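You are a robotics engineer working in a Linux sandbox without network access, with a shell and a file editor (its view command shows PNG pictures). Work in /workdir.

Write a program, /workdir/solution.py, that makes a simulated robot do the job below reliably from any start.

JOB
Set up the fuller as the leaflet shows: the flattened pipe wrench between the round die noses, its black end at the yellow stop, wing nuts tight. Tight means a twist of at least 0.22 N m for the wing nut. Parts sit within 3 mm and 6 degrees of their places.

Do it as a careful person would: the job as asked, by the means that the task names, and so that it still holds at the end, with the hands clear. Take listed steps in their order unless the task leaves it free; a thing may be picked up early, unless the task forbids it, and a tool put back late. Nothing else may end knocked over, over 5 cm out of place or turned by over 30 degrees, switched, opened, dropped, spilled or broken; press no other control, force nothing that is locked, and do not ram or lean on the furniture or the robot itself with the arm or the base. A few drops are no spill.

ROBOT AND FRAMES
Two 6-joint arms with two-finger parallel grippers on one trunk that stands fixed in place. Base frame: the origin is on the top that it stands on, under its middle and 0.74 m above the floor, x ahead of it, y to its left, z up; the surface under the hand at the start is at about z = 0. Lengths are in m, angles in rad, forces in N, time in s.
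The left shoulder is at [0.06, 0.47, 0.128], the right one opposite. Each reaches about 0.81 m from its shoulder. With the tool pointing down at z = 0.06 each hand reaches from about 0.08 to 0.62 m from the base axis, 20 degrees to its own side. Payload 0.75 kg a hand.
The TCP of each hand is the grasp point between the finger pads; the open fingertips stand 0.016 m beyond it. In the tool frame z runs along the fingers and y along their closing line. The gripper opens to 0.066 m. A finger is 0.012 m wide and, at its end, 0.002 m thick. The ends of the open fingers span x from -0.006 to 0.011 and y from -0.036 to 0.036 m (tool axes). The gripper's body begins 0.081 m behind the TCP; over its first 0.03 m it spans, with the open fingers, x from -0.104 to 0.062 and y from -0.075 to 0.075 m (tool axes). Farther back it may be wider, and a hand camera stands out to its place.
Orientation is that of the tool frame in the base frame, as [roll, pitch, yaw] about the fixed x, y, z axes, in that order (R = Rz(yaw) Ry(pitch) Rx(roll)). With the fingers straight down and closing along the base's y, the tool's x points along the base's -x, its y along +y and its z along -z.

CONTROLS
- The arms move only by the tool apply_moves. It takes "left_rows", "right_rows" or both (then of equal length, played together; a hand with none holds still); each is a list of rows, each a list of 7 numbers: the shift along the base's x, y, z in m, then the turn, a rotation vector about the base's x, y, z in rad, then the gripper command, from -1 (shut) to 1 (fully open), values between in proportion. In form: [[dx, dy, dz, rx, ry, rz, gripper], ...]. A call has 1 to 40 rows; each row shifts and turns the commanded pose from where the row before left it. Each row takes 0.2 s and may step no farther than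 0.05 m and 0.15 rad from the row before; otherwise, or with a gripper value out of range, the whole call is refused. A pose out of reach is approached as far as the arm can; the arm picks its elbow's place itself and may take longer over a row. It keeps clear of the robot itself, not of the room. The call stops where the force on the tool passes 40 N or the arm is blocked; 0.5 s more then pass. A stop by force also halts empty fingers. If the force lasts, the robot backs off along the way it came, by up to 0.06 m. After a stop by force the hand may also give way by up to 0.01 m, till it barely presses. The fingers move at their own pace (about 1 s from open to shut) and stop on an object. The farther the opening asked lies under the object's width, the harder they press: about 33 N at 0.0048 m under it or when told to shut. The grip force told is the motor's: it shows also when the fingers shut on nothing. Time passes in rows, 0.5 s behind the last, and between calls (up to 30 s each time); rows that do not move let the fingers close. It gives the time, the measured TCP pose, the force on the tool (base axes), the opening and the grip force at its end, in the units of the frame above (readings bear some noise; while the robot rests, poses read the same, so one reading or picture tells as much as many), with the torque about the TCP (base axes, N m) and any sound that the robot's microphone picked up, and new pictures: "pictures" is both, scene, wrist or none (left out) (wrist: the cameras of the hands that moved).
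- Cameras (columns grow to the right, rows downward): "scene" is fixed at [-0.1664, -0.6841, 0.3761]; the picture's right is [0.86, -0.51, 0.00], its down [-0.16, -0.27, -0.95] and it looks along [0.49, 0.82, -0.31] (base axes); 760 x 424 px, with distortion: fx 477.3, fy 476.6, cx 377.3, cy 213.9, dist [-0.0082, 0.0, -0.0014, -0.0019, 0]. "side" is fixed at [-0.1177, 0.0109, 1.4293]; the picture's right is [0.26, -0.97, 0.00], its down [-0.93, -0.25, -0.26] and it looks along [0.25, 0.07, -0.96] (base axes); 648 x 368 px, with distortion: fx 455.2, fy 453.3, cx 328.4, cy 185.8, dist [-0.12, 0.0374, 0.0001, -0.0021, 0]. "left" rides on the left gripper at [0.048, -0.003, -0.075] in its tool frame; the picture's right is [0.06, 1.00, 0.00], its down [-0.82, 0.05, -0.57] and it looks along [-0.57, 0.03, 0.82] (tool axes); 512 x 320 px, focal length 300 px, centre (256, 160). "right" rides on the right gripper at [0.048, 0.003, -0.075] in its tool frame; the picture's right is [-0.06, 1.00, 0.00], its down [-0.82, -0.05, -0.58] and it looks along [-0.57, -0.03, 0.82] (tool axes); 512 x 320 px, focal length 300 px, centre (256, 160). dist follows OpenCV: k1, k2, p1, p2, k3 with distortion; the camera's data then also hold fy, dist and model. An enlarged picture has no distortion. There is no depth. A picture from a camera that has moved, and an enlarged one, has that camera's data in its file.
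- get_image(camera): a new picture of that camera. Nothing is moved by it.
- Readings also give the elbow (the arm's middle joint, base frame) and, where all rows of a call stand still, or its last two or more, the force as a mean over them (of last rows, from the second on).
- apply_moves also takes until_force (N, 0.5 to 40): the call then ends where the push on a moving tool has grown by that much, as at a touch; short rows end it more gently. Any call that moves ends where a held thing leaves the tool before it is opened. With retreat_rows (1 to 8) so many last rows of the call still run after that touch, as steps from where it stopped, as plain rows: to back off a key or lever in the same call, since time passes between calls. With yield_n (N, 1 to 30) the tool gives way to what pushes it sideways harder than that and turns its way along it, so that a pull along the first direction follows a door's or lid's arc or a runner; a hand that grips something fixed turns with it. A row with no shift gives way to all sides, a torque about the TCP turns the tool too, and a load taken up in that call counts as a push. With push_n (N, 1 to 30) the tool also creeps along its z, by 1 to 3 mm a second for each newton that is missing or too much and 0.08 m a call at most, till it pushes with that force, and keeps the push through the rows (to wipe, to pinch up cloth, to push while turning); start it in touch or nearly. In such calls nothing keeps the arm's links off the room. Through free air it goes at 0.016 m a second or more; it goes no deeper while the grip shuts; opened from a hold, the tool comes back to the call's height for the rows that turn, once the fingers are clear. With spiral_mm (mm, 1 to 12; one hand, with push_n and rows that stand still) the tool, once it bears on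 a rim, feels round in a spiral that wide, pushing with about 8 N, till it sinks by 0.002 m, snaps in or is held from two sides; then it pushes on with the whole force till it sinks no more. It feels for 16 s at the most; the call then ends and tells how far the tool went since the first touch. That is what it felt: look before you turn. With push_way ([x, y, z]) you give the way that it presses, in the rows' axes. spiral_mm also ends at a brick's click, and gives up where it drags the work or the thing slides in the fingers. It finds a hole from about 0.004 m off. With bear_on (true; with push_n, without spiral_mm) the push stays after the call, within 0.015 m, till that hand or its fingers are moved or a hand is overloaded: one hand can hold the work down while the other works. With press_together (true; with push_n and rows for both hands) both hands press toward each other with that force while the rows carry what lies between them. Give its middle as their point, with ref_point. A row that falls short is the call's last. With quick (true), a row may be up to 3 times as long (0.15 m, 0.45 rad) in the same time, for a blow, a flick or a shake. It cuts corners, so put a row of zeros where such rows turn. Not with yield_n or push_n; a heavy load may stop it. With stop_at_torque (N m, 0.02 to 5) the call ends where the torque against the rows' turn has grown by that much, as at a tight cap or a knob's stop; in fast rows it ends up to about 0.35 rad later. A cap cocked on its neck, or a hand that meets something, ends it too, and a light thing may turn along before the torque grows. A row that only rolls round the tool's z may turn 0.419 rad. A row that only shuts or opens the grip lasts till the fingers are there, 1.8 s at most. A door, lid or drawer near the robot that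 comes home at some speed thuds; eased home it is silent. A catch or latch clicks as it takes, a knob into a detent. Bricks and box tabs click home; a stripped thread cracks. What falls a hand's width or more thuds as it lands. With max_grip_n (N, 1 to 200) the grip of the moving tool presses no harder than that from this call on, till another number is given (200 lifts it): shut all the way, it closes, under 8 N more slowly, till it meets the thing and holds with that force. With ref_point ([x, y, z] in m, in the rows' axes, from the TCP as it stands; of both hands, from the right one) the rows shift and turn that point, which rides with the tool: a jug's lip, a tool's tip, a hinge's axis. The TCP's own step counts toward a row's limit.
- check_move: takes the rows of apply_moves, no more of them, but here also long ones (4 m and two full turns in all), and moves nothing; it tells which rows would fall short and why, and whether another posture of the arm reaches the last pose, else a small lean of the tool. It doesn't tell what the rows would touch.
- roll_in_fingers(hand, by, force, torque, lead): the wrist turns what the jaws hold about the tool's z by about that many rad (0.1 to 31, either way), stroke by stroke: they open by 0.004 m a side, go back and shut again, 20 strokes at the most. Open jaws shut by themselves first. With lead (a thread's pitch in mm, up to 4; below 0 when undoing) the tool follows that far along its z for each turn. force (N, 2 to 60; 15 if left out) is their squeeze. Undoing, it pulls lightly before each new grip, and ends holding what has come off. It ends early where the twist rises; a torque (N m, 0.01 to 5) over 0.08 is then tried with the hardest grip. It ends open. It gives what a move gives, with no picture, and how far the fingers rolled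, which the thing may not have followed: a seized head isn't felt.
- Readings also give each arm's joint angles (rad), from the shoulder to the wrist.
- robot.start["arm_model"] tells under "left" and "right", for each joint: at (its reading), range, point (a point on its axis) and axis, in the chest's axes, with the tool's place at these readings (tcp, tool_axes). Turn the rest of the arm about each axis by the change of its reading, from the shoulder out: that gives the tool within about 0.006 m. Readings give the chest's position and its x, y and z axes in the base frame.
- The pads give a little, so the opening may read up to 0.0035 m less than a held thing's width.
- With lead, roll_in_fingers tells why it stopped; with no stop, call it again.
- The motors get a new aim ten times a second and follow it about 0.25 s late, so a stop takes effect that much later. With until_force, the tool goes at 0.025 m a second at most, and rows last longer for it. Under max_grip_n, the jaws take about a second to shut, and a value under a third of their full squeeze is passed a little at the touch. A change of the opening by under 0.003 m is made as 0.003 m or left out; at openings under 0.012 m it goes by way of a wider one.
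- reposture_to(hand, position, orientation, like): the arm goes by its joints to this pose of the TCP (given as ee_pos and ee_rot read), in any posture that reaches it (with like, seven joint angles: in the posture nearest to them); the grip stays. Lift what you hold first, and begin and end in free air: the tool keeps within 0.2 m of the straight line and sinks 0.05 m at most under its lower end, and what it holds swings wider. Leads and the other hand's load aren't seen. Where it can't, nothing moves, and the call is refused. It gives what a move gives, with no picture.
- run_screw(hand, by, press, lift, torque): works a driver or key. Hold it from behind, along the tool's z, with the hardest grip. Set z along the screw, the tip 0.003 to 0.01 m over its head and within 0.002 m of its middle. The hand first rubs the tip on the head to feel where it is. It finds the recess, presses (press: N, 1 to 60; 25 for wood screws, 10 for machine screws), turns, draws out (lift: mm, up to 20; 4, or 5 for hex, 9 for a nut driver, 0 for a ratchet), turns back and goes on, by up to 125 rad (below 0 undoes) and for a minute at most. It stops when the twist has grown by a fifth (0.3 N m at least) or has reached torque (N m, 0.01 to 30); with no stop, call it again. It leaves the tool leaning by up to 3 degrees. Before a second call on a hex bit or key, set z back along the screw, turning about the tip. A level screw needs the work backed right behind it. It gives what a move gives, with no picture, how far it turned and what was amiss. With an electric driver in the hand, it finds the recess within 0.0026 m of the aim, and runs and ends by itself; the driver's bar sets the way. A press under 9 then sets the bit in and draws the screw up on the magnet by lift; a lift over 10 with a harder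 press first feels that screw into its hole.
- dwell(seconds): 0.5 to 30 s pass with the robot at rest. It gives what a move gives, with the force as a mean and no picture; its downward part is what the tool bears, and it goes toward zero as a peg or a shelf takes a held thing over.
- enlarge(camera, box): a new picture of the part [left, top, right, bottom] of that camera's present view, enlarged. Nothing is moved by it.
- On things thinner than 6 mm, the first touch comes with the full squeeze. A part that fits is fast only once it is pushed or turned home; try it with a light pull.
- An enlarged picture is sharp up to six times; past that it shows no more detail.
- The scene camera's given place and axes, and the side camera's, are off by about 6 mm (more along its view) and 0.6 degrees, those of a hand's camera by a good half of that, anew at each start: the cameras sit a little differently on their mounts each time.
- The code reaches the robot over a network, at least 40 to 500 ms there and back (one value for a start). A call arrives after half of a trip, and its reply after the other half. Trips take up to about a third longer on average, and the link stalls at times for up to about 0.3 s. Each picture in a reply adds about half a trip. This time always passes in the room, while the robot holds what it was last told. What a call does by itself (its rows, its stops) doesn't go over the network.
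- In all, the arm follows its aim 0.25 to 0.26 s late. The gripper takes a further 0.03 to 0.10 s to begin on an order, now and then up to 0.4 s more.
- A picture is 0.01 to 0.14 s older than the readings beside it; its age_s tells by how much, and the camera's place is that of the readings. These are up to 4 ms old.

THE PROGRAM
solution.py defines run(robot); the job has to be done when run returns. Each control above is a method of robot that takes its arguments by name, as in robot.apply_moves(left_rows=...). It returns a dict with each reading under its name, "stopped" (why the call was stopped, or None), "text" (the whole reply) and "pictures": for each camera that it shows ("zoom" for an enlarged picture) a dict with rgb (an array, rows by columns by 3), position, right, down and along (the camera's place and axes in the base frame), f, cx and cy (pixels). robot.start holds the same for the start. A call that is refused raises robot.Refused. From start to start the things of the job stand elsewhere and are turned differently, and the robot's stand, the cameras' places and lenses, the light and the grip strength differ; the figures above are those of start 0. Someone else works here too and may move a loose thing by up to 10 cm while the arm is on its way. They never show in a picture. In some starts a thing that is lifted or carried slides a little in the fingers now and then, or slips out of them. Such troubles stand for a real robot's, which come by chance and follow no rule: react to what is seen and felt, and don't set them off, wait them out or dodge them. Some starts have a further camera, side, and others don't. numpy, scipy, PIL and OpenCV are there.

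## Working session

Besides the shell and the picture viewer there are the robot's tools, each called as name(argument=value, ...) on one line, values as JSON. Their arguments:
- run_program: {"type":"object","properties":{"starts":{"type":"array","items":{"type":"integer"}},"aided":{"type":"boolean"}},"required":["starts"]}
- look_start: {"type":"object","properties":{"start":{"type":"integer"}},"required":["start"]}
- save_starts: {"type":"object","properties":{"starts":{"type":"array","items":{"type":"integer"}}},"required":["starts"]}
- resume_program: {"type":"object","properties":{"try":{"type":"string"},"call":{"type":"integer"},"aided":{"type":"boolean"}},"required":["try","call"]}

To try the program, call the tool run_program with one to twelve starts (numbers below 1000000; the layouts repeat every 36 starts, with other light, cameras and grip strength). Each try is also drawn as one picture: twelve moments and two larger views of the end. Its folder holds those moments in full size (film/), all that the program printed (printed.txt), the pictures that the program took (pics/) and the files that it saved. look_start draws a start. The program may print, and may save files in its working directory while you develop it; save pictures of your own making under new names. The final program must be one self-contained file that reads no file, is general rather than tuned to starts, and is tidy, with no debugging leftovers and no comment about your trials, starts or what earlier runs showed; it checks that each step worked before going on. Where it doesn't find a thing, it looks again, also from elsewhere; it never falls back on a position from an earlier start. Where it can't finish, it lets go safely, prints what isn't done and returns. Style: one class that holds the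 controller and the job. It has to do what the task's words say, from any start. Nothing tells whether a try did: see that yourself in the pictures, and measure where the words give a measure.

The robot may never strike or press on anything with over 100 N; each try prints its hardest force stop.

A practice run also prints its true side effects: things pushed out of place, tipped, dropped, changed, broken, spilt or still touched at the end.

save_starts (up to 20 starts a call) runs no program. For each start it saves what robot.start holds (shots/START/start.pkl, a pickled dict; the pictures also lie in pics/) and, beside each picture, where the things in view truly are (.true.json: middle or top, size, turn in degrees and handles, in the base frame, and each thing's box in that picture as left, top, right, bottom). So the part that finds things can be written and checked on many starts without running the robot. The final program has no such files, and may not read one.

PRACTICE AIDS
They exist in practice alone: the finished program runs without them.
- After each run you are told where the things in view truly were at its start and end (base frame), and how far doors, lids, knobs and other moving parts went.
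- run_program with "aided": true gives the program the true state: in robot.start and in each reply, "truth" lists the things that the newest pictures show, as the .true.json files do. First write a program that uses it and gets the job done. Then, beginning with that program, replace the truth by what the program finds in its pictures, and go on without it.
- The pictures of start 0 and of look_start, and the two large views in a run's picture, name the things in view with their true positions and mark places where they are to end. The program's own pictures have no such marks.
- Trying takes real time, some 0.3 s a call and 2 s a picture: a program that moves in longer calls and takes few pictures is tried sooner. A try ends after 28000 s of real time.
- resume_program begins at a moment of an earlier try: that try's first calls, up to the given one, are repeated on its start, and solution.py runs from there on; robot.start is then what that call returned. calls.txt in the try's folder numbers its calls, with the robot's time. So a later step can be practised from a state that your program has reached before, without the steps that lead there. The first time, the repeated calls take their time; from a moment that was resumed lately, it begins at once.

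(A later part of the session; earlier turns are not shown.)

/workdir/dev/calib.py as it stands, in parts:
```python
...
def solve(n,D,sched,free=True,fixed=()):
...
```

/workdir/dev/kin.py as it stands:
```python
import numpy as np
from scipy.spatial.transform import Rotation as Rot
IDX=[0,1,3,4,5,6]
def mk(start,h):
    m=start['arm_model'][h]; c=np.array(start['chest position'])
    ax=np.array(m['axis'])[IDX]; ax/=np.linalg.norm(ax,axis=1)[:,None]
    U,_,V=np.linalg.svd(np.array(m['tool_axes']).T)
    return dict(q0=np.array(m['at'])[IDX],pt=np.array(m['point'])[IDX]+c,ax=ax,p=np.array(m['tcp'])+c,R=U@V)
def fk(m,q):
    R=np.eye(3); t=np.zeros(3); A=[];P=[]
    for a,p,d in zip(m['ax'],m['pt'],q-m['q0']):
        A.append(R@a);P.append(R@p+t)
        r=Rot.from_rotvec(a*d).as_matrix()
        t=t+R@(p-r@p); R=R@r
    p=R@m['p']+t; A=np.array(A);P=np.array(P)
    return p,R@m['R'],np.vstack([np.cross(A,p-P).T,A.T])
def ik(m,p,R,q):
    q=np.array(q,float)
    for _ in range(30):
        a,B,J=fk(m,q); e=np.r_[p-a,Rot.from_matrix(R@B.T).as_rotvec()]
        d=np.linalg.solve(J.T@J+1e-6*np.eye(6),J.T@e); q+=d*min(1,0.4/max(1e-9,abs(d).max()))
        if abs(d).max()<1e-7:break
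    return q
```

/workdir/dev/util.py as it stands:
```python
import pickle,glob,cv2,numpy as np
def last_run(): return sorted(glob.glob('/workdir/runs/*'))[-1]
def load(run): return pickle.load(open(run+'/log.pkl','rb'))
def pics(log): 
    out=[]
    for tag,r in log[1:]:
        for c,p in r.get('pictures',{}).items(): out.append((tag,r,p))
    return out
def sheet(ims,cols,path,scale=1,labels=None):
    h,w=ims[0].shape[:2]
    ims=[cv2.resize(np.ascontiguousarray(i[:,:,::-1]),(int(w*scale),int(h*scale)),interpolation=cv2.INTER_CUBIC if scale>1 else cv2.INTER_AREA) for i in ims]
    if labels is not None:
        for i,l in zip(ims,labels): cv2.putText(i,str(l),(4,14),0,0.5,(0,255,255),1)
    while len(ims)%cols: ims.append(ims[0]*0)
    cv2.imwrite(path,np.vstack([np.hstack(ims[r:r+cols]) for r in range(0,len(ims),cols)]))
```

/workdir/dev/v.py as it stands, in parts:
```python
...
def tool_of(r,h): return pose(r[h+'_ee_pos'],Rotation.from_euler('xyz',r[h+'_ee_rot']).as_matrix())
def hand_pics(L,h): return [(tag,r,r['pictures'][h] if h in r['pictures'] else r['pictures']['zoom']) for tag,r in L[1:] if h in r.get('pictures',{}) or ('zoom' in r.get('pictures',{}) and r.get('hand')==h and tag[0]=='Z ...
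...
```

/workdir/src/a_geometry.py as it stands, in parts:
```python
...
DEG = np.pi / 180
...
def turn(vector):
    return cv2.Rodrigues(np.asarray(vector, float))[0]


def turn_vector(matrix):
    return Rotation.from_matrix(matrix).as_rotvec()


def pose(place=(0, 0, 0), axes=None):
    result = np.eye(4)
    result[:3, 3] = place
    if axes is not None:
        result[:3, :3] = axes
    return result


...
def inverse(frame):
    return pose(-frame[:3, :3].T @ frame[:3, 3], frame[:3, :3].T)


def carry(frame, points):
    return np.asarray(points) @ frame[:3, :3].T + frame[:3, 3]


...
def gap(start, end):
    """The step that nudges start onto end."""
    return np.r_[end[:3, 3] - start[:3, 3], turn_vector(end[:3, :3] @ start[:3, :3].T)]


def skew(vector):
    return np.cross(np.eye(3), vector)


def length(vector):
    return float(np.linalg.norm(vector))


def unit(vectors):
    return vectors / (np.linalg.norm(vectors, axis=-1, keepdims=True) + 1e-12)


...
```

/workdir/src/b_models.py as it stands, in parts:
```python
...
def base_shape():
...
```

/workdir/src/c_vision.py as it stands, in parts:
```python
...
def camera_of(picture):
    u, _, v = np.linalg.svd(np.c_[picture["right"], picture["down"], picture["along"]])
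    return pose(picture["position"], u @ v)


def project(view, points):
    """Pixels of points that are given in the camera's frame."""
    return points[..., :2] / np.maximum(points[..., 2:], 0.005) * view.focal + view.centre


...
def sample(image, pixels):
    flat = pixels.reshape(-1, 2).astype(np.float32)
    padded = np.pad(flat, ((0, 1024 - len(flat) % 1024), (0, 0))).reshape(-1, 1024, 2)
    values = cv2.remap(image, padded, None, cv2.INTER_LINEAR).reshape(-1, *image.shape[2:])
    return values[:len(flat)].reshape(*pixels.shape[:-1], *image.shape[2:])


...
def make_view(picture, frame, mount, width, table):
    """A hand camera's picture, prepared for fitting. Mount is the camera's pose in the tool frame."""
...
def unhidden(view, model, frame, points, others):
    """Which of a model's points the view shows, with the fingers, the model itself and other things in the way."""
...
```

```bash
cd /workdir; cat > /tmp/v3.py <<'E'
exec(open('/workdir/dev/v.py').read())
import kin
np.set_printoptions(linewidth=200,suppress=True,precision=1)
R=[]
for d in sorted(glob.glob('/workdir/runs/007*')):
    L=load(d); st=L[0][1]
    for h in('left','right'):
        m=kin.mk(st,h); prev=None
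        for tag,r in L[1:]:
            if r.get('hand')==h and 'cmd' in r and tag=='':
                q=np.array(r[h+'_joint angles'])[kin.IDX]; T=tool_of(r,h); qr=kin.ik(m,T[:3,3],T[:3,:3],q); qc=kin.ik(m,*r['cmd'],q)
                if prev is not None and abs(qc-prev[0]).max()>0.01:
                    pp,RR=r['cmd']; w=turn_vector(RR@prev[2].T); qb=kin.ik(m,pp-0.1*(pp-prev[1]),turn(-0.1*w)@RR,qc)
                    p,Rm,J=kin.fk(m,qr); S=np.eye(6); S[:3,3:]=-skew(Rm@[0,0,-.11]); lev=(S@J)[2]
                    tau=J.T@np.r_[r[h+'_ft_force'],r[h+'_moment']]
                    R.append(Record(run=d[-2:]+h,e=(qc-qr)*1e3,dq=(qc-qb)*1e3,lev=lev,q=qr,tau=tau))
                prev=(qc,*r['cmd'])
print(st['arm_model']['left'])
E=np.array([r.e for r in R]);D=np.array([r.dq for r in R]);V=np.array([r.lev for r in R]);Q=np.array([r.q for r in R]);TA=np.array([r.tau for r in R]); runs=np.array([r.run for r in R])
for j in range(6):
    k=(abs(D[:,j])>4)&(abs(E[:,j])<80); cols=[np.sign(D[:,j]),V[:,j],np.ones(len(D))]+([np.sin(Q[:,1]+.2),np.sign(D[:,j])*abs(V[:,j])] if j==1 else [np.sign(D[:,j])*abs(V[:,j])] if j in(2,4) else [])
    A=np.array(cols).T; x=np.linalg.lstsq(A[k],E[k,j],rcond=None)[0]; res=E[:,j]-A@x
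    print(j,k.sum(),x,'res',res[k].std().round(2),'b per run',np.array([(res*np.sign(D[:,j]))[k&(runs==u)].mean() for u in sorted(set(runs))]),'c per run',np.array([(res)[k&(runs==u)].mean() for u in sorted(set(runs))]))
    A=np.c_[TA[:,j],V[:,j],np.ones(len(D))]; x=np.linalg.lstsq(A[k],E[k,j],rcond=None)[0]; print('    from torque',x,(E[:,j]-A@x)[k].std().round(2))
E
python3 /tmp/v3.py
```

```text
{'at': [-0.00541, -0.04014, 0.0, 1.39487, 0.00087, 1.80537, -0.00663], 'range': [[-3.05433, 3.05433], [-1.81514, 1.22173], [0.0, 0.0], [0.03491, 3.10669], [-3.05433, 3.05433], [-1.8326, 2.19911], [-3.05433, 3.05433]], 'point': [[0.06, 0.47, -0.048], [0.06, 0.47, 0.0], [0.06, 0.47, 0.0], [0.1075, 0.4703, 0.3022], [0.3028, 0.4713, 0.3451], [0.4005, 0.4718, 0.3665], [0.3985, 0.4717, 0.2618]], 'axis': [[0.0, 0.0, -1.0], [-0.0054, 1.0, 0.0], [0.0, 0.0, 0.0], [-0.0054, 1.0, 0.0], [-0.9767, -0.0053, -0.2144], [-0.0052, 1.0, -0.0009], [0.0185, 0.001, 0.9998]], 'slides': [False, False, False, False, False, False, False], 'tcp': [0.3969, 0.4716, 0.1668], 'tool_axes': [[-0.9998, 0.0006, 0.0177], [0.0006, 1.0, -0.001], [-0.0177, -0.001, -0.9998]]}
0 104 [3.6 0.  1.9] res 6.51 b per run [-1.2  0.6 -0.2  1.  -0.6  0.5] c per run [ 4.6 -2.6  2.6 -2.8  1.5 -4.2]
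    from torque [-4.9  0.   1.3] 7.0
1 100 [  1.9 -50.5 -18.  -35.3  18.5] res 9.51 b per run [ 0.2 -3.6  1.8 -1.6  1.4  1. ] c per run [ 1.  -7.2  3.3 -5.8  2.9  4.1]
    from torque [ 5.6 72.1 20.9] 12.29
2 108 [-76.4 214.3  63.6 273.1] res 15.5 b per run [ 0.3 -2.8  2.7  1.3  1.6 -3.1] c per run [  1.8   7.8  -0.7   0.1   2.9 -11.9]
    from torque [ -2.2 330.1  99.9] 16.01
3 89 [  1.  197.2  -0.7] res 14.78 b per run [ 0.5 -1.8  0.3 -2.4 -2.   6. ] c per run [-3.   3.1 -3.8  0.1  0.1  4.8]
    from torque [-23.6 231.4  -0.5] 14.38
4 113 [   1.9   96.3   -3.9 -231.1] res 13.82 b per run [ 0.  -0.1  1.1  0.7 -0.3 -1.3] c per run [-5.5  0.2 -5.3  5.3 -8.3 11.3]
    from torque [-1.2 19.8 -3.8] 13.71
5 119 [     1.7 343824.1     -5. ] res 23.96 b per run [-0.1  4.1 -0.8  0.8  0.  -4.2] c per run [ 14.5   3.3  11.7   4.1  10.9 -43. ]
    from torque [   -15.5 341091.6     -4.9] 23.97
```

```bash
cd /workdir; cat > /tmp/v3.py <<'E'
exec(open('/workdir/dev/v.py').read())
import kin
from scipy.optimize import least_squares
np.set_printoptions(linewidth=200,suppress=True,precision=1)
R=[]
for d in sorted(glob.glob('/workdir/runs/007*')):
    L=load(d); st=L[0][1]
    for h in('left','right'):
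        m=kin.mk(st,h); prev=None; n=0
        for tag,r in L[1:]:
            if r.get('hand')==h and 'cmd' in r and tag=='':
                q=np.array(r[h+'_joint angles'])[kin.IDX]; T=tool_of(r,h); qr=kin.ik(m,T[:3,3],T[:3,:3],q); qc=kin.ik(m,*r['cmd'],q); n+=1
                if prev is not None and abs(qc-prev[0]).max()>0.01 and n<19:
                    pp,RR=r['cmd']; w=turn_vector(RR@prev[2].T); qb=kin.ik(m,pp-0.1*(pp-prev[1]),turn(-0.1*w)@RR,qc)
                    p,Rm,J=kin.fk(m,qr); S=np.eye(6); S[:3,3:]=-skew(Rm@[0,0,-.11]); lev=(S@J)[2]
                    tau=J.T@np.r_[r[h+'_ft_force'],r[h+'_moment']]; M=np.eye(6); M[3:,3:]=Rm
                    R.append(Record(run=d[-2:]+h,e=(qc-qr)*1e3,dq=(qc-qb)*1e3,lev=lev,q=qr,tau=tau,G=np.linalg.solve(J,M)))
                prev=(qc,*r['cmd'])
E=np.array([r.e for r in R]);D=np.array([r.dq for r in R]);V=np.array([r.lev for r in R]);Q=np.array([r.q for r in R]);TA=np.array([r.tau for r in R]); names=sorted({r.run for r in R}); runs=np.array([names.index(r.run) for r in R]);G=np.array([r.G for r in R])
K=abs(D)>3; Sg=np.sign(D)
def model(x):
    b,b2,a,c=x[:24].reshape(4,6); P=Sg*(b+b2*abs(V))+a*V+c; P[:,1]+=x[24]*np.sin(Q[:,1]+.2)
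    return E+np.einsum('nij,nj->ni',G,x[25:].reshape(-1,6)[runs])-P
w=np.r_[[0]*6,[1,.01,.01,.01,.01,1],[1,0,0,0,0,1],[1,.1,.1,1,.1,1],0.01,[.1]*36]
o=least_squares(lambda x:np.r_[(model(x)*K).ravel(),x*w],np.zeros(61),loss='soft_l1'); x=o.x
print(x[:24].reshape(4,6),x[24]); print(x[25:].reshape(-1,6)); r=model(x); print('res',[r[K[:,j],j].std().round(1) for j in range(6)],[np.median(abs(r[K[:,j],j])).round(1) for j in range(6)])
for u in range(6): print(names[u],'b',np.array([(r*Sg)[K[:,j]&(runs==u),j].mean() for j in range(6)]))
for j in range(6):
    e=(r+Sg*(x[:6]+x[6:12]*abs(V)))[:,j]; A=np.c_[TA[:,j],V[:,j],np.ones(len(e))]; y=np.linalg.lstsq(A[K[:,j]],e[K[:,j]],rcond=None)[0]; print(j,y,(e-A@y)[K[:,j]].std().round(1),'tau',(TA*Sg)[K[:,j],j].mean().round(2))
E
python3 /tmp/v3.py
```

```text
[[   4.4   -5.5  -16.     2.3    1.1    6.6]
 [   0.    39.4   78.3  -30.7   63.7    0. ]
 [   0.  -153.8  278.8  170.4  -99.8    0. ]
 [  -1.   -53.6   74.2   -0.5   -3.1   -0.1]] -65.0200259185976
[[  2.8   0.7   5.6  -1.  -18.2   0.6]
 [  1.5   1.7   3.3  -3.3 -13.9  -0.6]
 [  1.7   0.7   5.9  -0.2 -18.7   0.6]
 [  1.8   1.7   1.5  -3.5 -14.1   1.6]
 [  1.9   0.7   6.6  -1.6 -18.7   1.1]
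 [  0.5   0.2   1.2   5.9 -18.2  57.9]]
res [np.float64(2.5), np.float64(4.3), np.float64(8.2), np.float64(3.4), np.float64(6.0), np.float64(14.7)] [np.float64(1.6), np.float64(2.8), np.float64(3.9), np.float64(1.5), np.float64(2.9), np.float64(3.0)]
25left b [-0.8 -2.  -1.6 -0.3 -0.5  0.4]
25right b [-0.1  0.7  1.5  0.2  0.5  1.1]
26left b [-0.2 -0.8  0.4 -0.3  0.8 -1.1]
26right b [ 0.1  2.4  3.6 -0.7  0.2 -1.2]
31left b [ 0.8  0.7  2.7 -0.1  3.1  1. ]
31right b [ 0.2  0.2 -0.1  2.  -0.6  2.7]
0 [-4.7  0.  -0.4] 4.3 tau -0.3
1 [12.  28.2 11. ] 10.0 tau 0.57
2 [-3.1  4.2  1.9] 8.6 tau -2.59
3 [-5.2 45.2  0.5] 3.7 tau -0.02
4 [ 0.5 90.4  0.5] 6.1 tau 1.39
5 [   -72.7 -15513.4      2.8] 14.8 tau -0.09
```

```bash
cd /workdir; cat > /tmp/v3.py <<'E'
exec(open('/workdir/dev/v.py').read())
import kin
np.set_printoptions(linewidth=200,suppress=True,precision=2)
for s in(25,31):
  L=load(f'/workdir/runs/007_start{s}'); st=L[0][1]
  for h in('left','right'):
    m=kin.mk(st,h); A=[];b=[];c=[];rr=[]
    for tag,r,p in hand_pics(L,h):
        T=tool_of(r,h); C=camera_of(p); A.append(np.c_[T[:3,:3],np.eye(3)]); b.append(C[:3,3]-T[:3,3]); pp,R,J=kin.fk(m,np.array(r[h+'_joint angles'])[kin.IDX]); c.append(T[:3,3]-pp); rr.append(np.r_[turn_vector(T[:3,:3].T@C[:3,:3]),turn_vector(R@T[:3,:3].T)])
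    A=np.vstack(A);b=np.hstack(b);x=np.linalg.lstsq(A,b,rcond=None)[0]; print(s,h,x*1e3,((b-A@x).reshape(-1,3).std(0))*1e3,'fk',np.mean(c,0)*1e3,np.std(c,0)*1e3,np.std(rr,0)*1e3)
L=load('/workdir/runs/004_start3')
for tag,r in L[1:][-26:]:
    if 'cmd' in r: print(tag,r['cmd'][0]*1e3,np.array(r['right_ee_pos'])*1e3,r['right_joint angles'],r['right_ft_force'],r['t'])
E
python3 /tmp/v3.py
```

```text
25 left [ 47.98  -2.84 -74.5    0.71   0.03  -0.  ] [0.16 0.23 0.19] fk [-0.05  0.08  0.11] [0.26 0.27 0.3 ] [1.16 1.78 0.88 0.89 0.82 1.27]
25 right [ 47.97   2.75 -74.79  -0.46  -0.28  -0.88] [0.15 0.14 0.23] fk [-0.15  0.23  0.11] [0.28 0.22 0.3 ] [1.61 0.88 0.49 1.01 0.88 0.92]
31 left [ 47.96  -2.82 -74.71  -0.71  -0.26  -0.14] [0.17 0.16 0.15] fk [0.01 0.13 0.07] [0.26 0.22 0.23] [0.81 1.26 0.75 0.75 1.17 0.95]
31 right [ 47.96   2.86 -74.76   0.27   0.47  -0.82] [0.21 0.24 0.17] fk [-0.05  0.12  0.11] [0.36 0.27 0.26] [1.29 1.26 0.96 0.89 0.84 0.95]
step [240. -25. 130.] [257.1 -17.4 125.7] [1.14, 0.616, 0.0, 1.005, 0.051, 1.662, 1.557] [4.5, 11.1, 1.6] 66.7
step [240. -25. 132.] [256.9 -18.2 125.9] [1.14, 0.616, 0.0, 1.005, 0.051, 1.663, 1.557] [3.2, 7.4, -0.6] 68.2
step [240. -25. 134.] [256.1 -19.5 126.5] [1.14, 0.614, 0.0, 1.005, 0.052, 1.67, 1.557] [2.4, 3.4, -2.7] 69.8
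step [240. -25. 136.] [256.3 -19.3 129. ] [1.14, 0.614, 0.0, 0.998, 0.052, 1.679, 1.557] [-1.2, 0.0, -3.3] 71.3
step [240. -25. 138.] [256.2 -19.4 131.1] [1.14, 0.614, 0.0, 0.993, 0.052, 1.684, 1.557] [-1.0, -0.1, -3.3] 72.8
step [240. -25. 136.] [256.5 -18.9 131.5] [1.14, 0.613, 0.0, 0.993, 0.052, 1.682, 1.557] [2.2, 3.7, -1.1] 74.3
step [240. -25. 134.] [256.9 -18.1 130.1] [1.14, 0.613, 0.0, 0.997, 0.052, 1.672, 1.557] [5.2, 12.3, 1.0] 75.8
step [240. -25. 132.] [257.2 -17.7 129.1] [1.14, 0.613, 0.0, 1.002, 0.052, 1.667, 1.555] [4.9, 10.4, 2.0] 77.4
step [240. -25. 130.] [257.2 -17.7 127.6] [1.14, 0.613, 0.0, 1.007, 0.052, 1.662, 1.555] [4.5, 10.2, 0.5] 78.9
g0 [240. -25. 130.] [257.  -17.9 125.9] [1.14, 0.611, 0.0, 1.014, 0.052, 1.655, 1.555] [4.8, 11.1, 1.8] 81.5
g0 [240. -25. 130.] [256.2 -19.6 126.9] [1.14, 0.611, 0.0, 1.012, 0.052, 1.667, 1.555] [-1.1, -2.4, -2.7] 83.8
g0 [240. -25. 130.] [256.2 -19.8 127.6] [1.14, 0.609, 0.0, 1.011, 0.052, 1.669, 1.555] [-2.1, -3.9, -2.6] 86.1
```

```bash
cd /workdir; cat > src/d_arm.py <<'E'


# ---------------------------------------------------------------- an arm's geometry

JOINTS = [0, 1, 3, 4, 5, 6]
DOWN = np.diag([-1.0, 1.0, -1.0])


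def angle_about(axis, start, end):
    return np.arctan2(axis @ skew(start) @ end, start @ end - (axis @ start) * (axis @ end))


def forward(arm, joints):
    """The tool's pose, and for each joint its axis and a point on it."""
    moved, axes, points = np.eye(4), [], []
    for axis, point, angle in zip(arm.axes, arm.points, joints):
        axes.append(moved[:3, :3] @ axis)
        points.append(carry(moved, point))
        rotation = turn(axis * angle)
        moved = moved @ pose(point - rotation @ point, rotation)
    return moved @ arm.tool, np.array(axes), np.array(points)


def arm_of(model, chest):
    """The arm with all its joints at zero."""
    u, _, v = np.linalg.svd(np.transpose(model["tool_axes"]))
    arm = Record(axes=unit(np.array(model["axis"])[JOINTS]), points=np.array(model["point"])[JOINTS] + chest,
                 tool=pose(np.add(model["tcp"], chest), u @ v))
    tool, axes, points = forward(arm, -np.array(model["at"])[JOINTS])
    return Record(axes=axes, points=points, tool=tool, limits=np.array(model["range"])[JOINTS], wrist=carry(inverse(tool), points[4]))


def backward(arm, tool):
    """The joint angles, elbow up, that bring the tool to a pose; out of reach the elbow comes out straight."""
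    axes, (_, shoulder, elbow, _, wrist, _) = arm.axes, arm.points
    reach = carry(tool, arm.wrist) - shoulder
    waist = angle_about(axes[0], wrist - shoulder, reach)
    upper, lower = elbow - shoulder, wrist - elbow
    cosine = (reach @ reach - upper @ upper - lower @ lower) / (2 * length(upper) * length(lower))
    bend = np.arccos(np.clip(cosine, -1, 1)) - angle_about(axes[2], upper, lower)
    lift = angle_about(axes[1], upper + turn(axes[2] * bend) @ lower, turn(-axes[0] * waist) @ reach)
    rest = turn(-axes[2] * bend) @ turn(-axes[1] * lift) @ turn(-axes[0] * waist) @ tool[:3, :3] @ arm.tool[:3, :3].T
    pointing = rest @ axes[5]
    twist = angle_about(axes[3], skew(axes[4]) @ axes[5], pointing)
    pitch = angle_about(axes[4], axes[5], turn(-axes[3] * twist) @ pointing)
    roll = angle_about(axes[5], axes[4], turn(-axes[4] * pitch) @ turn(-axes[3] * twist) @ rest @ axes[4])
    return np.array([waist, lift, bend, twist, pitch, roll])


def twists(axes, points, at):
    """The step of a frame at a point for a turn about each of the axes."""
    return np.r_[np.cross(axes, at - points).T, axes.T]
E
cat > /tmp/v3.py <<'E'
exec(open('/workdir/dev/v.py').read()); exec(open('/workdir/src/d_arm.py').read())
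np.set_printoptions(linewidth=200,suppress=True,precision=4)
print(skew(X)@Y)
for s in(25,31):
  L=load(f'/workdir/runs/007_start{s}'); st=L[0][1]
  for h in('left','right'):
    a=arm_of(st['arm_model'][h],np.array(st['chest position'])); D=[];E=[]
    for tag,r,p in hand_pics(L,h):
        T=tool_of(r,h); q=backward(a,T); D.append(q-np.array(r[h+'_joint angles'])[JOINTS]); E.append(gap(T,forward(a,q)[0]))
    print(np.mean(D,0),np.std(D,0),abs(np.array(E)).max(0))
print(a); t=time.time(); [backward(a,T) for _ in range(1000)]; print(time.time()-t); t=time.time(); [forward(a,q) for _ in range(1000)]; print(time.time()-t)
E
python3 /tmp/v3.py
```

```text
[0. 0. 1.]
[ 0.0007 -0.0007  0.0006 -0.0001 -0.0003  0.0005] [0.0006 0.0008 0.0011 0.0008 0.0006 0.0011] [0.0004 0.0003 0.     0.     0.     0.    ]
[ 0.0001 -0.0002 -0.0001  0.0001 -0.0003  0.0001] [0.0007 0.0011 0.0015 0.0008 0.0013 0.0009] [0.0003 0.0002 0.     0.0001 0.0001 0.    ]
[-0.0009 -0.0002  0.      0.      0.0005 -0.0009] [0.0007 0.0007 0.0013 0.0007 0.0013 0.001 ] [0.0003 0.0003 0.     0.     0.     0.    ]
[ 0.0008  0.0001 -0.0005  0.      0.0005  0.0009] [0.0009 0.0015 0.0023 0.0007 0.0015 0.0012] [0.0003 0.0002 0.     0.     0.     0.    ]
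namespace(axes=array([[ 0.    ,  0.    ,  1.    ],
       [-0.0001,  1.    ,  0.    ],
       [-0.0001,  1.    , -0.    ],
       [-0.0001, -0.    ,  1.    ],
       [ 0.    ,  1.    ,  0.    ],
       [-0.0001, -0.    ,  1.    ]]), points=array([[ 0.06  , -0.4701,  0.0799],
       [ 0.06  , -0.4701,  0.1279],
       [ 0.1196, -0.4701,  0.4279],
       [ 0.1196, -0.4701,  0.6279],
       [ 0.1196, -0.4701,  0.7279],
       [ 0.1196, -0.4701,  0.8326]]), tool=array([[ 1.    , -0.0008, -0.0009,  0.1195],
       [ 0.0008,  1.    , -0.    , -0.4701],
       [ 0.0009,  0.    ,  1.    ,  0.9276],
       [ 0.    ,  0.    ,  0.    ,  1.    ]]), limits=array([[-3.0543,  3.0543],
       [-1.8151,  1.2217],
       [ 0.0349,  3.1067],
       [-3.0543,  3.0543],
       [-1.8326,  2.1991],
       [-3.0543,  3.0543]]), wrist=array([-0.0001, -0.    , -0.1997]))
0.24408888816833496
0.09609866142272949
```

```bash
cd /workdir; cat > dev/e6.py <<'E'
import pickle
def run(robot):
    st=robot.start; rng=np.random.default_rng(0); log=[]
    arms={h:arm_of(st['arm_model'][h],np.array(st['chest position'])) for h in('left','right')}; cmd={}
    for h,s in(('left',1),('right',-1)):
        T=pose([0.3,0.4*s,0.25],DOWN); r=robot.reposture_to(hand=h,position=T[:3,3].tolist(),orientation=Rotation.from_matrix(DOWN).as_euler('xyz').tolist()); cmd[h]=T
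    def go(Q,rest=0,**kw):
        rows={}; T={h:forward(arms[h],Q[h])[0] for h in Q}; g={h:gap(cmd[h],T[h]) for h in Q}
        n=int(max(max(length(v[:3])/0.04,length(v[3:])/0.13) for v in g.values()))+1
        r=robot.apply_moves(**{h+'_rows':[(g[h]/n).tolist()+[1]]*n+[[0]*6+[1]]*rest for h in Q},**kw); cmd.update(T)
        if [k for k in r if 'reach' in k]: print('clamped')
        log.append((Q,rest,{k:v for k,v in r.items() if k!='pictures'})); return r
    for rad,z,tilt,yaw in((0.25,0.1,0,0),(0.35,0.2,20,60),(0.42,0.12,-10,-90),(0.50,0.14,0,30),(0.55,0.13,0,0),(0.56,0.17,-35,150)):
        Q0={h:backward(arms[h],pose(np.array([0.06,0.47*s,z])+turn(Z*-s*0.15)@[rad,0,0],turn(Y*tilt*DEG)@turn(Z*yaw*DEG)@DOWN)) for h,s in(('left',1),('right',-1))}
        go(Q0); go(Q0); go(Q0,3)
        for k in range(22):
            d=rng.uniform(-1,1,6)*np.array([12,16,22,14,14,20])*1e-3
            Q={h:Q0[h]+d for h in Q0}; go(Q)
            if k%7==0: go(Q,1)
    r=robot.apply_moves(left_rows=[[0]*6+[1]],pictures='wrist'); print(list(r['pictures'])); print(list(robot.get_image(camera='left')))
    for h,s in(('left',1),('right',-1)):
        for e in(0.5,0.45,0.4,0.35,0.3,0.25):
            q=backward(arms[h],cmd[h]); q[1]+=(q[2]-e)/2; q[2]=e; print(e,robot.check_move(**{h+'_rows':[gap(cmd[h],forward(arms[h],q)[0]).tolist()+[1]]})['text'][:60]) if h=='left' else 0
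    pickle.dump((st['arm_model'],st['chest position'],log),open('log.pkl','wb'))
E
cat src/a_geometry.py src/d_arm.py dev/e6.py > solution.py
```

```text
(no output)
```

run_program(starts=[3,5,25])

```text
start 3: the program ran to its end; ended at 199 s after 184 calls; force stops 0; side effects: none; picture: runs/009_start3/film.png
truly, at the start (base frame, m): short round-nosed die middle [0.25, -0.3, 0.021], turned -90.0 degrees; stock rest middle [0.163, 0.035, 0.023], turned -9.0 degrees; flattened pipe wrench middle [0.081, 0.245, 0.008], turned 21.0 degrees; die guide middle [0.269, 0.189, 0.013], turned -23.0 degrees; long round-nosed die middle [0.32, -0.38, 0.036], turned -90.0 degrees; spacer sleeve middle [-0.06, -0.34, 0.027], turned -139.0 degrees; spacer sleeve middle [0.186, -0.08, 0.027], turned 62.0 degrees; wing nut middle [0.098, -0.276, 0.012], turned -54.0 degrees; wing nut middle [0.193, -0.265, 0.012], turned -94.0 degrees; long flat die middle [0.32, -0.3, 0.036], turned -90.0 degrees; short flat die middle [0.25, -0.38, 0.021], turned -90.0 degrees; work gloves middle [0.611, 0.467, 0.013], turned -90.0 degrees; chain middle [0.61, -0.545, 0.025], turned -90.0 degrees; leaflet middle [0.492, -0.07, 0.133], turned -90.0 degrees
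truly, at the end (base frame, m): short round-nosed die middle [0.25, -0.3, 0.021], turned -90.0 degrees; stock rest middle [0.163, 0.035, 0.023], turned -9.0 degrees; flattened pipe wrench middle [0.081, 0.245, 0.008], turned 21.0 degrees; die guide middle [0.269, 0.189, 0.013], turned -23.0 degrees; long round-nosed die middle [0.32, -0.38, 0.036], turned -90.0 degrees; spacer sleeve middle [-0.06, -0.34, 0.027], turned -139.0 degrees; spacer sleeve middle [0.186, -0.08, 0.027], turned 62.0 degrees; wing nut middle [0.098, -0.276, 0.012], turned -54.0 degrees; wing nut middle [0.193, -0.265, 0.012], turned -94.0 degrees; work gloves middle [0.611, 0.467, 0.013], turned -90.0 degrees; chain middle [0.61, -0.545, 0.025], turned -90.0 degrees; long flat die middle [0.32, -0.3, 0.036], turned -90.0 degrees; leaflet middle [0.483, -0.073, 0.133], turned -92.0 degrees; short flat die middle [0.25, -0.38, 0.021], turned -90.0 degrees
['left']
['stopped', 'text', 'taken', 'pictures']
0.5 every row is in reach
0.45 every row is in reach
0.4 every row is in reach
0.35 every row is in reach
0.3 every row is in reach
0.25 every row is in reach

start 5: the program ran to its end; ended at 163 s after 184 calls; force stops 0; side effects: none; picture: runs/009_start5/film.png
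truly, at the start (base frame, m): short round-nosed die middle [0.25, -0.3, 0.021], turned -90.0 degrees; stock rest middle [0.063, 0.22, 0.023], turned 165.0 degrees; flattened pipe wrench middle [0.196, 0.333, 0.008], turned 81.0 degrees; die guide middle [0.424, 0.205, 0.013], turned 134.0 degrees; long round-nosed die middle [0.32, -0.38, 0.036], turned -90.0 degrees; spacer sleeve middle [0.367, -0.216, 0.027], turned -119.0 degrees; spacer sleeve middle [0.231, -0.102, 0.027], turned 106.0 degrees; wing nut middle [0.141, -0.284, 0.012], turned -125.0 degrees; wing nut middle [0.153, -0.352, 0.012], turned -139.0 degrees; short flat die middle [0.25, -0.38, 0.021], turned -90.0 degrees; long flat die middle [0.32, -0.3, 0.036], turned -90.0 degrees; work gloves middle [0.611, 0.467, 0.013], turned -90.0 degrees; chain middle [0.61, -0.545, 0.025], turned -90.0 degrees
truly, at the end (base frame, m): short round-nosed die middle [0.25, -0.3, 0.021], turned -90.0 degrees; stock rest middle [0.063, 0.22, 0.023], turned 165.0 degrees; flattened pipe wrench middle [0.196, 0.333, 0.008], turned 81.0 degrees; die guide middle [0.424, 0.205, 0.013], turned 134.0 degrees; long round-nosed die middle [0.32, -0.38, 0.036], turned -90.0 degrees; spacer sleeve middle [0.367, -0.216, 0.027], turned -119.0 degrees; spacer sleeve middle [0.231, -0.102, 0.027], turned 106.0 degrees; wing nut middle [0.141, -0.284, 0.012], turned -125.0 degrees; wing nut middle [0.153, -0.352, 0.012], turned -139.0 degrees; work gloves middle [0.611, 0.467, 0.013], turned -90.0 degrees; chain middle [0.61, -0.545, 0.025], turned -90.0 degrees; long flat die middle [0.32, -0.3, 0.036], turned -90.0 degrees; leaflet middle [0.562, -0.053, 0.133], turned -106.0 degrees; short flat die middle [0.25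, -0.38, 0.021], turned -90.0 degrees
['left']
['stopped', 'text', 'taken', 'pictures']
0.5 every row is in reach
0.45 every row is in reach
0.4 every row is in reach
0.35 every row is in reach
0.3 every row is in reach
0.25 every row is in reach

start 25: the program ran to its end; ended at 181 s after 184 calls; force stops 0; side effects: none; picture: runs/009_start25/film.png
truly, at the start (base frame, m): short round-nosed die middle [0.3, -0.25, 0.021], turned -90.0 degrees; stock rest middle [0.232, 0.118, 0.023], turned 178.0 degrees; flattened pipe wrench middle [0.15, 0.256, 0.008], turned 29.0 degrees; die guide middle [0.362, 0.427, 0.013], turned -128.0 degrees; long round-nosed die middle [0.37, -0.33, 0.036], turned -90.0 degrees; spacer sleeve middle [0.19, 0.0, 0.027], turned 20.0 degrees; spacer sleeve middle [0.245, -0.119, 0.027], turned -8.0 degrees; wing nut middle [0.09, -0.198, 0.012], turned -107.0 degrees; wing nut middle [0.139, -0.308, 0.012], turned 47.0 degrees; short flat die middle [0.3, -0.33, 0.021], turned -90.0 degrees; long flat die middle [0.37, -0.25, 0.036], turned -90.0 degrees; work gloves middle [0.661, 0.517, 0.013], turned -90.0 degrees; chain middle [0.66, -0.495, 0.025], turned -90.0 degrees
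truly, at the end (base frame, m): short round-nosed die middle [0.3, -0.25, 0.021], turned -90.0 degrees; stock rest middle [0.232, 0.118, 0.023], turned 178.0 degrees; flattened pipe wrench middle [0.15, 0.256, 0.008], turned 29.0 degrees; die guide middle [0.362, 0.427, 0.013], turned -128.0 degrees; long round-nosed die middle [0.37, -0.33, 0.036], turned -90.0 degrees; spacer sleeve middle [0.19, 0.0, 0.027], turned 20.0 degrees; spacer sleeve middle [0.245, -0.119, 0.027], turned -8.0 degrees; wing nut middle [0.09, -0.198, 0.012], turned -107.0 degrees; wing nut middle [0.139, -0.308, 0.012], turned 47.0 degrees; chain middle [0.66, -0.495, 0.025], turned -90.0 degrees; work gloves middle [0.661, 0.517, 0.013], turned -90.0 degrees; long flat die middle [0.37, -0.25, 0.036], turned -90.0 degrees; leaflet middle [0.578, 0.068, 0.133], turned -77.0 degrees; short flat die middle [0.3, -0.33, 0.021], turned -90.0 degrees
['left']
['stopped', 'text', 'taken', 'pictures']
0.5 every row is in reach
0.45 every row is in reach
0.4 every row is in reach
0.35 every row is in reach
0.3 every row is in reach
0.25 every row is in reach
```

```bash
cd /workdir; cat > /tmp/v3.py <<'E'
exec(open('/workdir/dev/v.py').read()); exec(open('/workdir/src/d_arm.py').read())
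import matplotlib; matplotlib.use('Agg'); import matplotlib.pyplot as plt
E
python3 /tmp/v3.py 2>&1 | tail -1; cat > /tmp/v3.py <<'E'
exec(open('/workdir/dev/v.py').read()); exec(open('/workdir/src/d_arm.py').read())
np.set_printoptions(linewidth=200,suppress=True,precision=1)
for s in(3,5,25):
  am,ch,log=pickle.load(open(f'/workdir/runs/009_start{s}/log.pkl','rb'))
  for h in('left','right'):
    a=arm_of(am[h],np.array(ch)); C=np.array([Q[h] for Q,_,_ in log]); Rr=np.array([np.array(r[h+'_joint angles'])[JOINTS] for _,_,r in log])
    e=(C-Rr)*1e3; d=np.r_[np.zeros((1,6)),np.diff(Rr,axis=0)]*1e3; dc=np.r_[np.zeros((1,6)),np.diff(C,axis=0)]*1e3
    if s==3 and h=='right':
        for i in list(range(58,76)): print(log[i][1],dc[i],d[i],e[i])
    for b in range(6):
        if s!=3 and b not in(0,3): continue
        sl=slice(b*29+3,b*29+29); o=[]
        for j in range(6):
            up=e[sl,j][d[sl,j]>3]; dn=e[sl,j][d[sl,j]<-3]
            o.append('%5.1f±%4.1f(%.1f)'%((up.mean()+dn.mean())/2,(up.mean()-dn.mean())/2,np.r_[up-up.mean(),dn-dn.mean()].std()) if len(up) and len(dn) else '      nan      ')
        print(s,h[0],b,' '.join(o))
E
python3 /tmp/v3.py 2>&1
```

```text
ModuleNotFoundError: No module named 'matplotlib'
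3 l 0  -0.7± 6.1(1.0)  -8.1± 5.3(3.0)  -9.1± 7.6(2.3)  -0.5± 1.9(1.8)  -0.0± 1.2(2.6)   0.4± 4.0(3.9)
3 l 1   1.5± 6.9(2.1) -14.8± 9.4(1.7)  -9.9± 8.3(3.4)   0.6± 2.4(1.9)   1.0± 2.3(3.0)   1.4± 4.7(2.6)
3 l 2  -0.1± 6.2(1.4)  -8.9± 7.1(7.7)  -7.7± 6.2(3.9)  -1.0± 2.0(2.0)  -6.4±-0.0(2.2)  -0.1± 5.4(2.4)
3 l 3   1.3± 6.3(1.4) -23.7±10.7(0.0)   0.9± 8.1(4.3)  -0.1± 2.3(3.6)  -7.1± 1.1(2.7)   1.1± 5.3(2.7)
3 l 4   0.8± 5.6(1.1) -29.3± 0.6(5.4)  11.7± 1.4(5.8)   0.2± 1.9(1.9) -12.5±-0.5(4.9)   0.0± 3.7(2.5)
3 l 5  -1.2± 5.2(1.8) -22.5±12.6(0.0)   3.6± 7.9(3.7)  -1.1± 1.3(4.3) -14.9±-1.1(2.9)  -2.1± 2.1(4.9)
0 [  32.8  -64.8  305.8  -70.4 -790.6 2675.5] [  28.  -69.  304.  -61. -773. 2663.] [  6.6  -8.   -0.1  -8.5 -14.3  15.5]
0 [0. 0. 0. 0. 0. 0.] [ 0.  1.  0. -5. -5.  6.] [ 6.6 -9.  -0.1 -3.5 -9.3  9.5]
3 [0. 0. 0. 0. 0. 0.] [0. 0. 0. 0. 0. 0.] [ 6.6 -9.  -0.1 -3.5 -9.3  9.5]
0 [ -3.3  -2.6   1.8 -10.8  -2.6 -20. ] [  0.   0.   2. -10.  -9.  -4.] [  3.3 -11.6  -0.3  -4.3  -2.9  -6.5]
1 [0. 0. 0. 0. 0. 0.] [ 2.  0.  1.  0.  0. -2.] [  1.3 -11.6  -1.3  -4.3  -2.9  -4.5]
0 [  9.2  13.9 -17.7  16.6  11.6  39.3] [ 5.  7. -7. 12. 14. 28.] [  5.4  -4.7 -12.    0.2  -5.3   6.8]
0 [  2.4 -13.7  37.    7.6  -8.9  -9.1] [ 4.  4. 21.  5. -9.  0.] [  3.8 -22.4   4.    2.8  -5.2  -2.4]
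0 [ 1.7  1.7 -5.1 -7.6 -5.9  0.6] [  0.   0.   2.  -2. -10.   0.] [  5.5 -20.7  -3.1  -2.8  -1.1  -1.8]
0 [ -8.2 -12.2 -20.8 -17.6   5.1 -13.6] [  0.  -7. -12. -14.   7. -17.] [ -2.7 -26.  -11.9  -6.4  -3.    1.6]
0 [ -3.5  15.8 -11.8  24.1   5.8  15.8] [  0.   0. -12.  14.  10.   9.] [ -6.3 -10.2 -11.8   3.7  -7.2   8.4]
0 [11.4 -0.1 -3.6 -6.2 -3.2  0.1] [ 0.  0. -4.  0. -5.  3.] [  5.1 -10.3 -11.4  -2.6  -5.4   5.5]
0 [ -8.8   7.4  42.1 -10.1 -11.1 -17.4] [  0.   3.  28.  -7.  -9. -14.] [-3.7 -5.9  2.7 -5.7 -7.5  2.2]
1 [0. 0. 0. 0. 0. 0.] [ 0.  0.  2. -1. -1.  0.] [-3.7 -5.9  0.7 -4.7 -6.5  2.2]
0 [  5.3 -12.  -18.   -6.2  15.5  -4.5] [  0.   0.  -7. -13.  15.   0.] [  1.6 -17.9 -10.3   2.1  -6.   -2.3]
0 [-13.5  13.6  -1.1  10.    4.8  -7.8] [-2.  0. -2.  6.  0. -5.] [-9.9 -4.4 -9.3  6.1 -1.1 -5.1]
0 [ 12.1 -17.1 -17.1   5.3 -15.    9.8] [ -2.   0. -14.  10. -12.   0.] [  4.3 -21.5 -12.4   1.4  -4.2   4.7]
0 [  5.9  -4.1  14.8 -18.2  -5.6  22.1] [  0.   0.   0. -10.  -2.  16.] [ 10.2 -25.6   2.4  -6.8  -7.7  10.8]
0 [ -3.7  11.4 -12.7  14.9  -4.2  -6.8] [ 2.  0.  0.  7. -8.  0.] [  4.5 -14.1 -10.4   1.1  -4.    4. ]
3 r 0   0.6± 2.3(5.4)  -9.0± 6.7(1.7)  -8.3± 7.5(1.6)  -0.6± 1.4(1.7)  -0.6± 0.8(2.3)   0.0± 6.2(3.1)
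3 r 1   0.7± 6.5(1.5) -14.2± 8.7(1.8)  -8.4± 7.4(1.9)   0.6± 1.8(1.7)   0.3± 2.7(2.2)   1.1± 6.6(2.2)
3 r 2  -0.4± 5.6(0.9) -17.4± 7.6(6.0)  -5.2± 6.6(1.9)  -0.4± 2.8(2.6)  -5.2± 0.1(2.1)   1.4± 5.1(3.2)
3 r 3   0.7± 5.5(2.3) -24.6±10.9(0.4)   1.4± 5.8(4.1)   0.9± 2.0(1.9)  -9.4± 0.3(3.6)   3.6± 6.5(2.4)
3 r 4  -0.4± 6.1(0.5)       nan        15.6±-0.4(4.5)  -0.1± 0.8(1.4) -16.3± 0.6(5.3)   2.4± 5.6(4.2)
3 r 5   2.3± 5.4(1.6)       nan         0.7± 5.9(3.5)  -4.6± 2.6(2.6) -10.1± 1.0(3.6)   8.3± 3.9(6.1)
5 l 0   1.3± 5.0(2.7)  -8.8± 6.6(2.3)  -9.7± 9.1(2.9)   0.9± 2.5(2.7)  -0.1±-0.0(3.1)   0.7± 5.3(3.4)
5 l 3   1.3± 4.7(1.2) -22.4±11.7(0.0)  -0.8± 7.3(5.2)   0.1± 2.1(3.3)  -8.6± 1.3(2.8)   0.9± 6.0(3.4)
5 r 0   0.5± 4.8(0.6)  -9.0± 6.7(2.6)  -8.6± 8.1(2.8)   0.8± 1.5(2.0)  -1.3± 1.8(2.0)  -0.6± 6.0(4.0)
5 r 3   2.4± 4.6(1.2)       nan         2.0± 5.2(6.0)  -0.0± 2.5(2.4) -10.4± 0.1(3.4)   3.0± 6.2(2.6)
25 l 0   1.6± 4.2(2.2)  -7.9± 6.5(1.9)  -9.3± 8.7(1.8)   1.1± 2.0(2.5)  -1.5± 2.2(2.3)   1.4± 3.6(3.6)
25 l 3   1.8± 4.1(1.0)       nan         1.5± 6.7(3.7)   0.8± 2.7(2.1)  -6.9± 1.1(2.6)   0.8± 5.6(1.6)
25 r 0   2.4± 4.9(0.7)  -5.4± 7.1(2.6)  -8.6± 7.7(1.8)  -0.2± 2.6(1.6)  -3.8± 0.9(1.7)   3.2± 5.5(2.5)
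25 r 3  -2.2± 4.5(1.3)       nan         2.4± 5.5(6.1)   1.7± 2.6(2.1) -11.1± 0.0(3.0)   2.0± 6.1(2.3)
```

```bash
cd /workdir; cat > /tmp/v3.py <<'E'
exec(open('/workdir/dev/v.py').read())
np.set_printoptions(linewidth=220,suppress=True,precision=2)
O=[o for o in pickle.load(open('/tmp/basefit.pkl','rb')) if o['support']>0.48 and o['share']>0.4]
B=base_shape()
import collections; G=collections.defaultdict(list)
for o in O:
    v=make_view(o['p'],o['T']@o['m'],o['m'],0.066,o['tab']); F=o['F']
    ring=np.array([(x,y,0) for x in np.arange(-.16,.1,.01) for y in np.arange(-.16,.16,.01)]); k=unhidden(v,B,F,ring+[0,0,1e-4],()); t=np.median(sample(v.tones,project(v,carry(inverse(v.frame)@F,ring[k]))),0)
    f=B.faces[(B.faces[:,6]==BLUE)&(B.faces[:,5]>.9)]; k=unhidden(v,B,F,f[:,:3],()); b=np.median(sample(v.tones,project(v,carry(inverse(v.frame)@F,f[k,:3]))),0)
    G[o['run'][-11:],o['h']].append(np.r_[t,b-t,np.median(v.tones[200:,:60],axis=(0,1)),o['p']['rgb'].mean()])
for k,v in list(G.items())[::2]: print(k,np.mean(v,0),np.std(v,0))
E
python3 /tmp/v3.py 2>&1
```

```text
('007_start25', 'left') [ -0.    -0.     0.06  -0.71  -0.06  -0.31  -0.36  -0.06  -0.84 101.5 ] [0.03 0.   0.11 0.04 0.   0.08 0.02 0.   0.07 5.77]
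('007_start26', 'left') [ -0.03   0.     0.05  -0.72  -0.06  -0.35  -0.42  -0.06  -0.91 129.59] [ 0.03  0.01  0.13  0.03  0.01  0.05  0.02  0.    0.06 13.07]
('007_start31', 'left') [ -0.02   0.     0.02  -0.71  -0.07  -0.36  -0.37  -0.07  -0.96 104.47] [0.04 0.01 0.13 0.04 0.   0.05 0.03 0.   0.08 9.21]
('/008_start0', 'left') [ 0.07 -0.01  0.12 -0.74 -0.06 -0.33 -0.34 -0.07 -0.88 89.17] [0.03 0.   0.12 0.04 0.   0.04 0.02 0.   0.06 6.54]
('008_start11', 'left') [ -0.01   0.01   0.11  -0.75  -0.06  -0.31  -0.41  -0.05  -0.84 111.89] [0.   0.01 0.04 0.01 0.01 0.05 0.02 0.   0.07 6.94]
('/008_start2', 'left') [ 0.   -0.01  0.05 -0.7  -0.06 -0.31 -0.31 -0.05 -0.79 94.07] [0.01 0.   0.06 0.01 0.   0.05 0.02 0.   0.03 4.13]
('008_start20', 'left') [ 0.03 -0.    0.09 -0.73 -0.05 -0.32 -0.39 -0.05 -0.85 87.11] [0.01 0.   0.05 0.01 0.   0.03 0.01 0.   0.06 3.98]
('008_start22', 'left') [ 0.04  0.    0.13 -0.75 -0.05 -0.34 -0.39 -0.06 -0.74 78.82] [0.01 0.   0.09 0.01 0.   0.05 0.01 0.   0.06 4.59]
('008_start27', 'left') [  0.02   0.01   0.13  -0.74  -0.06  -0.35  -0.37  -0.05  -0.8  112.58] [0.   0.   0.02 0.01 0.   0.01 0.02 0.   0.03 2.98]
('008_start30', 'left') [ 0.05  0.01  0.2  -0.75 -0.06 -0.37 -0.35 -0.04 -0.79 88.8 ] [0.   0.   0.04 0.01 0.   0.03 0.01 0.   0.05 3.97]
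('008_start32', 'left') [  0.     0.01   0.09  -0.74  -0.06  -0.33  -0.39  -0.04  -0.78 117.38] [0.   0.   0.11 0.01 0.01 0.06 0.01 0.   0.05 8.51]
('008_start34', 'left') [ 0.03  0.01  0.15 -0.68 -0.06 -0.31 -0.32 -0.04 -0.74 95.2 ] [0.   0.   0.07 0.01 0.   0.05 0.01 0.   0.05 5.19]
('/008_start5', 'left') [  0.     0.     0.17  -0.73  -0.06  -0.36  -0.3   -0.04  -0.73 114.06] [0.   0.   0.04 0.01 0.   0.02 0.01 0.   0.04 4.79]
('/008_start7', 'left') [  0.01   0.     0.12  -0.73  -0.05  -0.31  -0.37  -0.05  -0.72 102.98] [0.   0.   0.05 0.01 0.   0.04 0.01 0.   0.04 4.12]
('/008_start8', 'left') [-0.01  0.    0.07 -0.66 -0.06 -0.31 -0.31 -0.05 -0.77 92.31] [0.02 0.   0.07 0.03 0.   0.05 0.01 0.   0.06 4.64]
```

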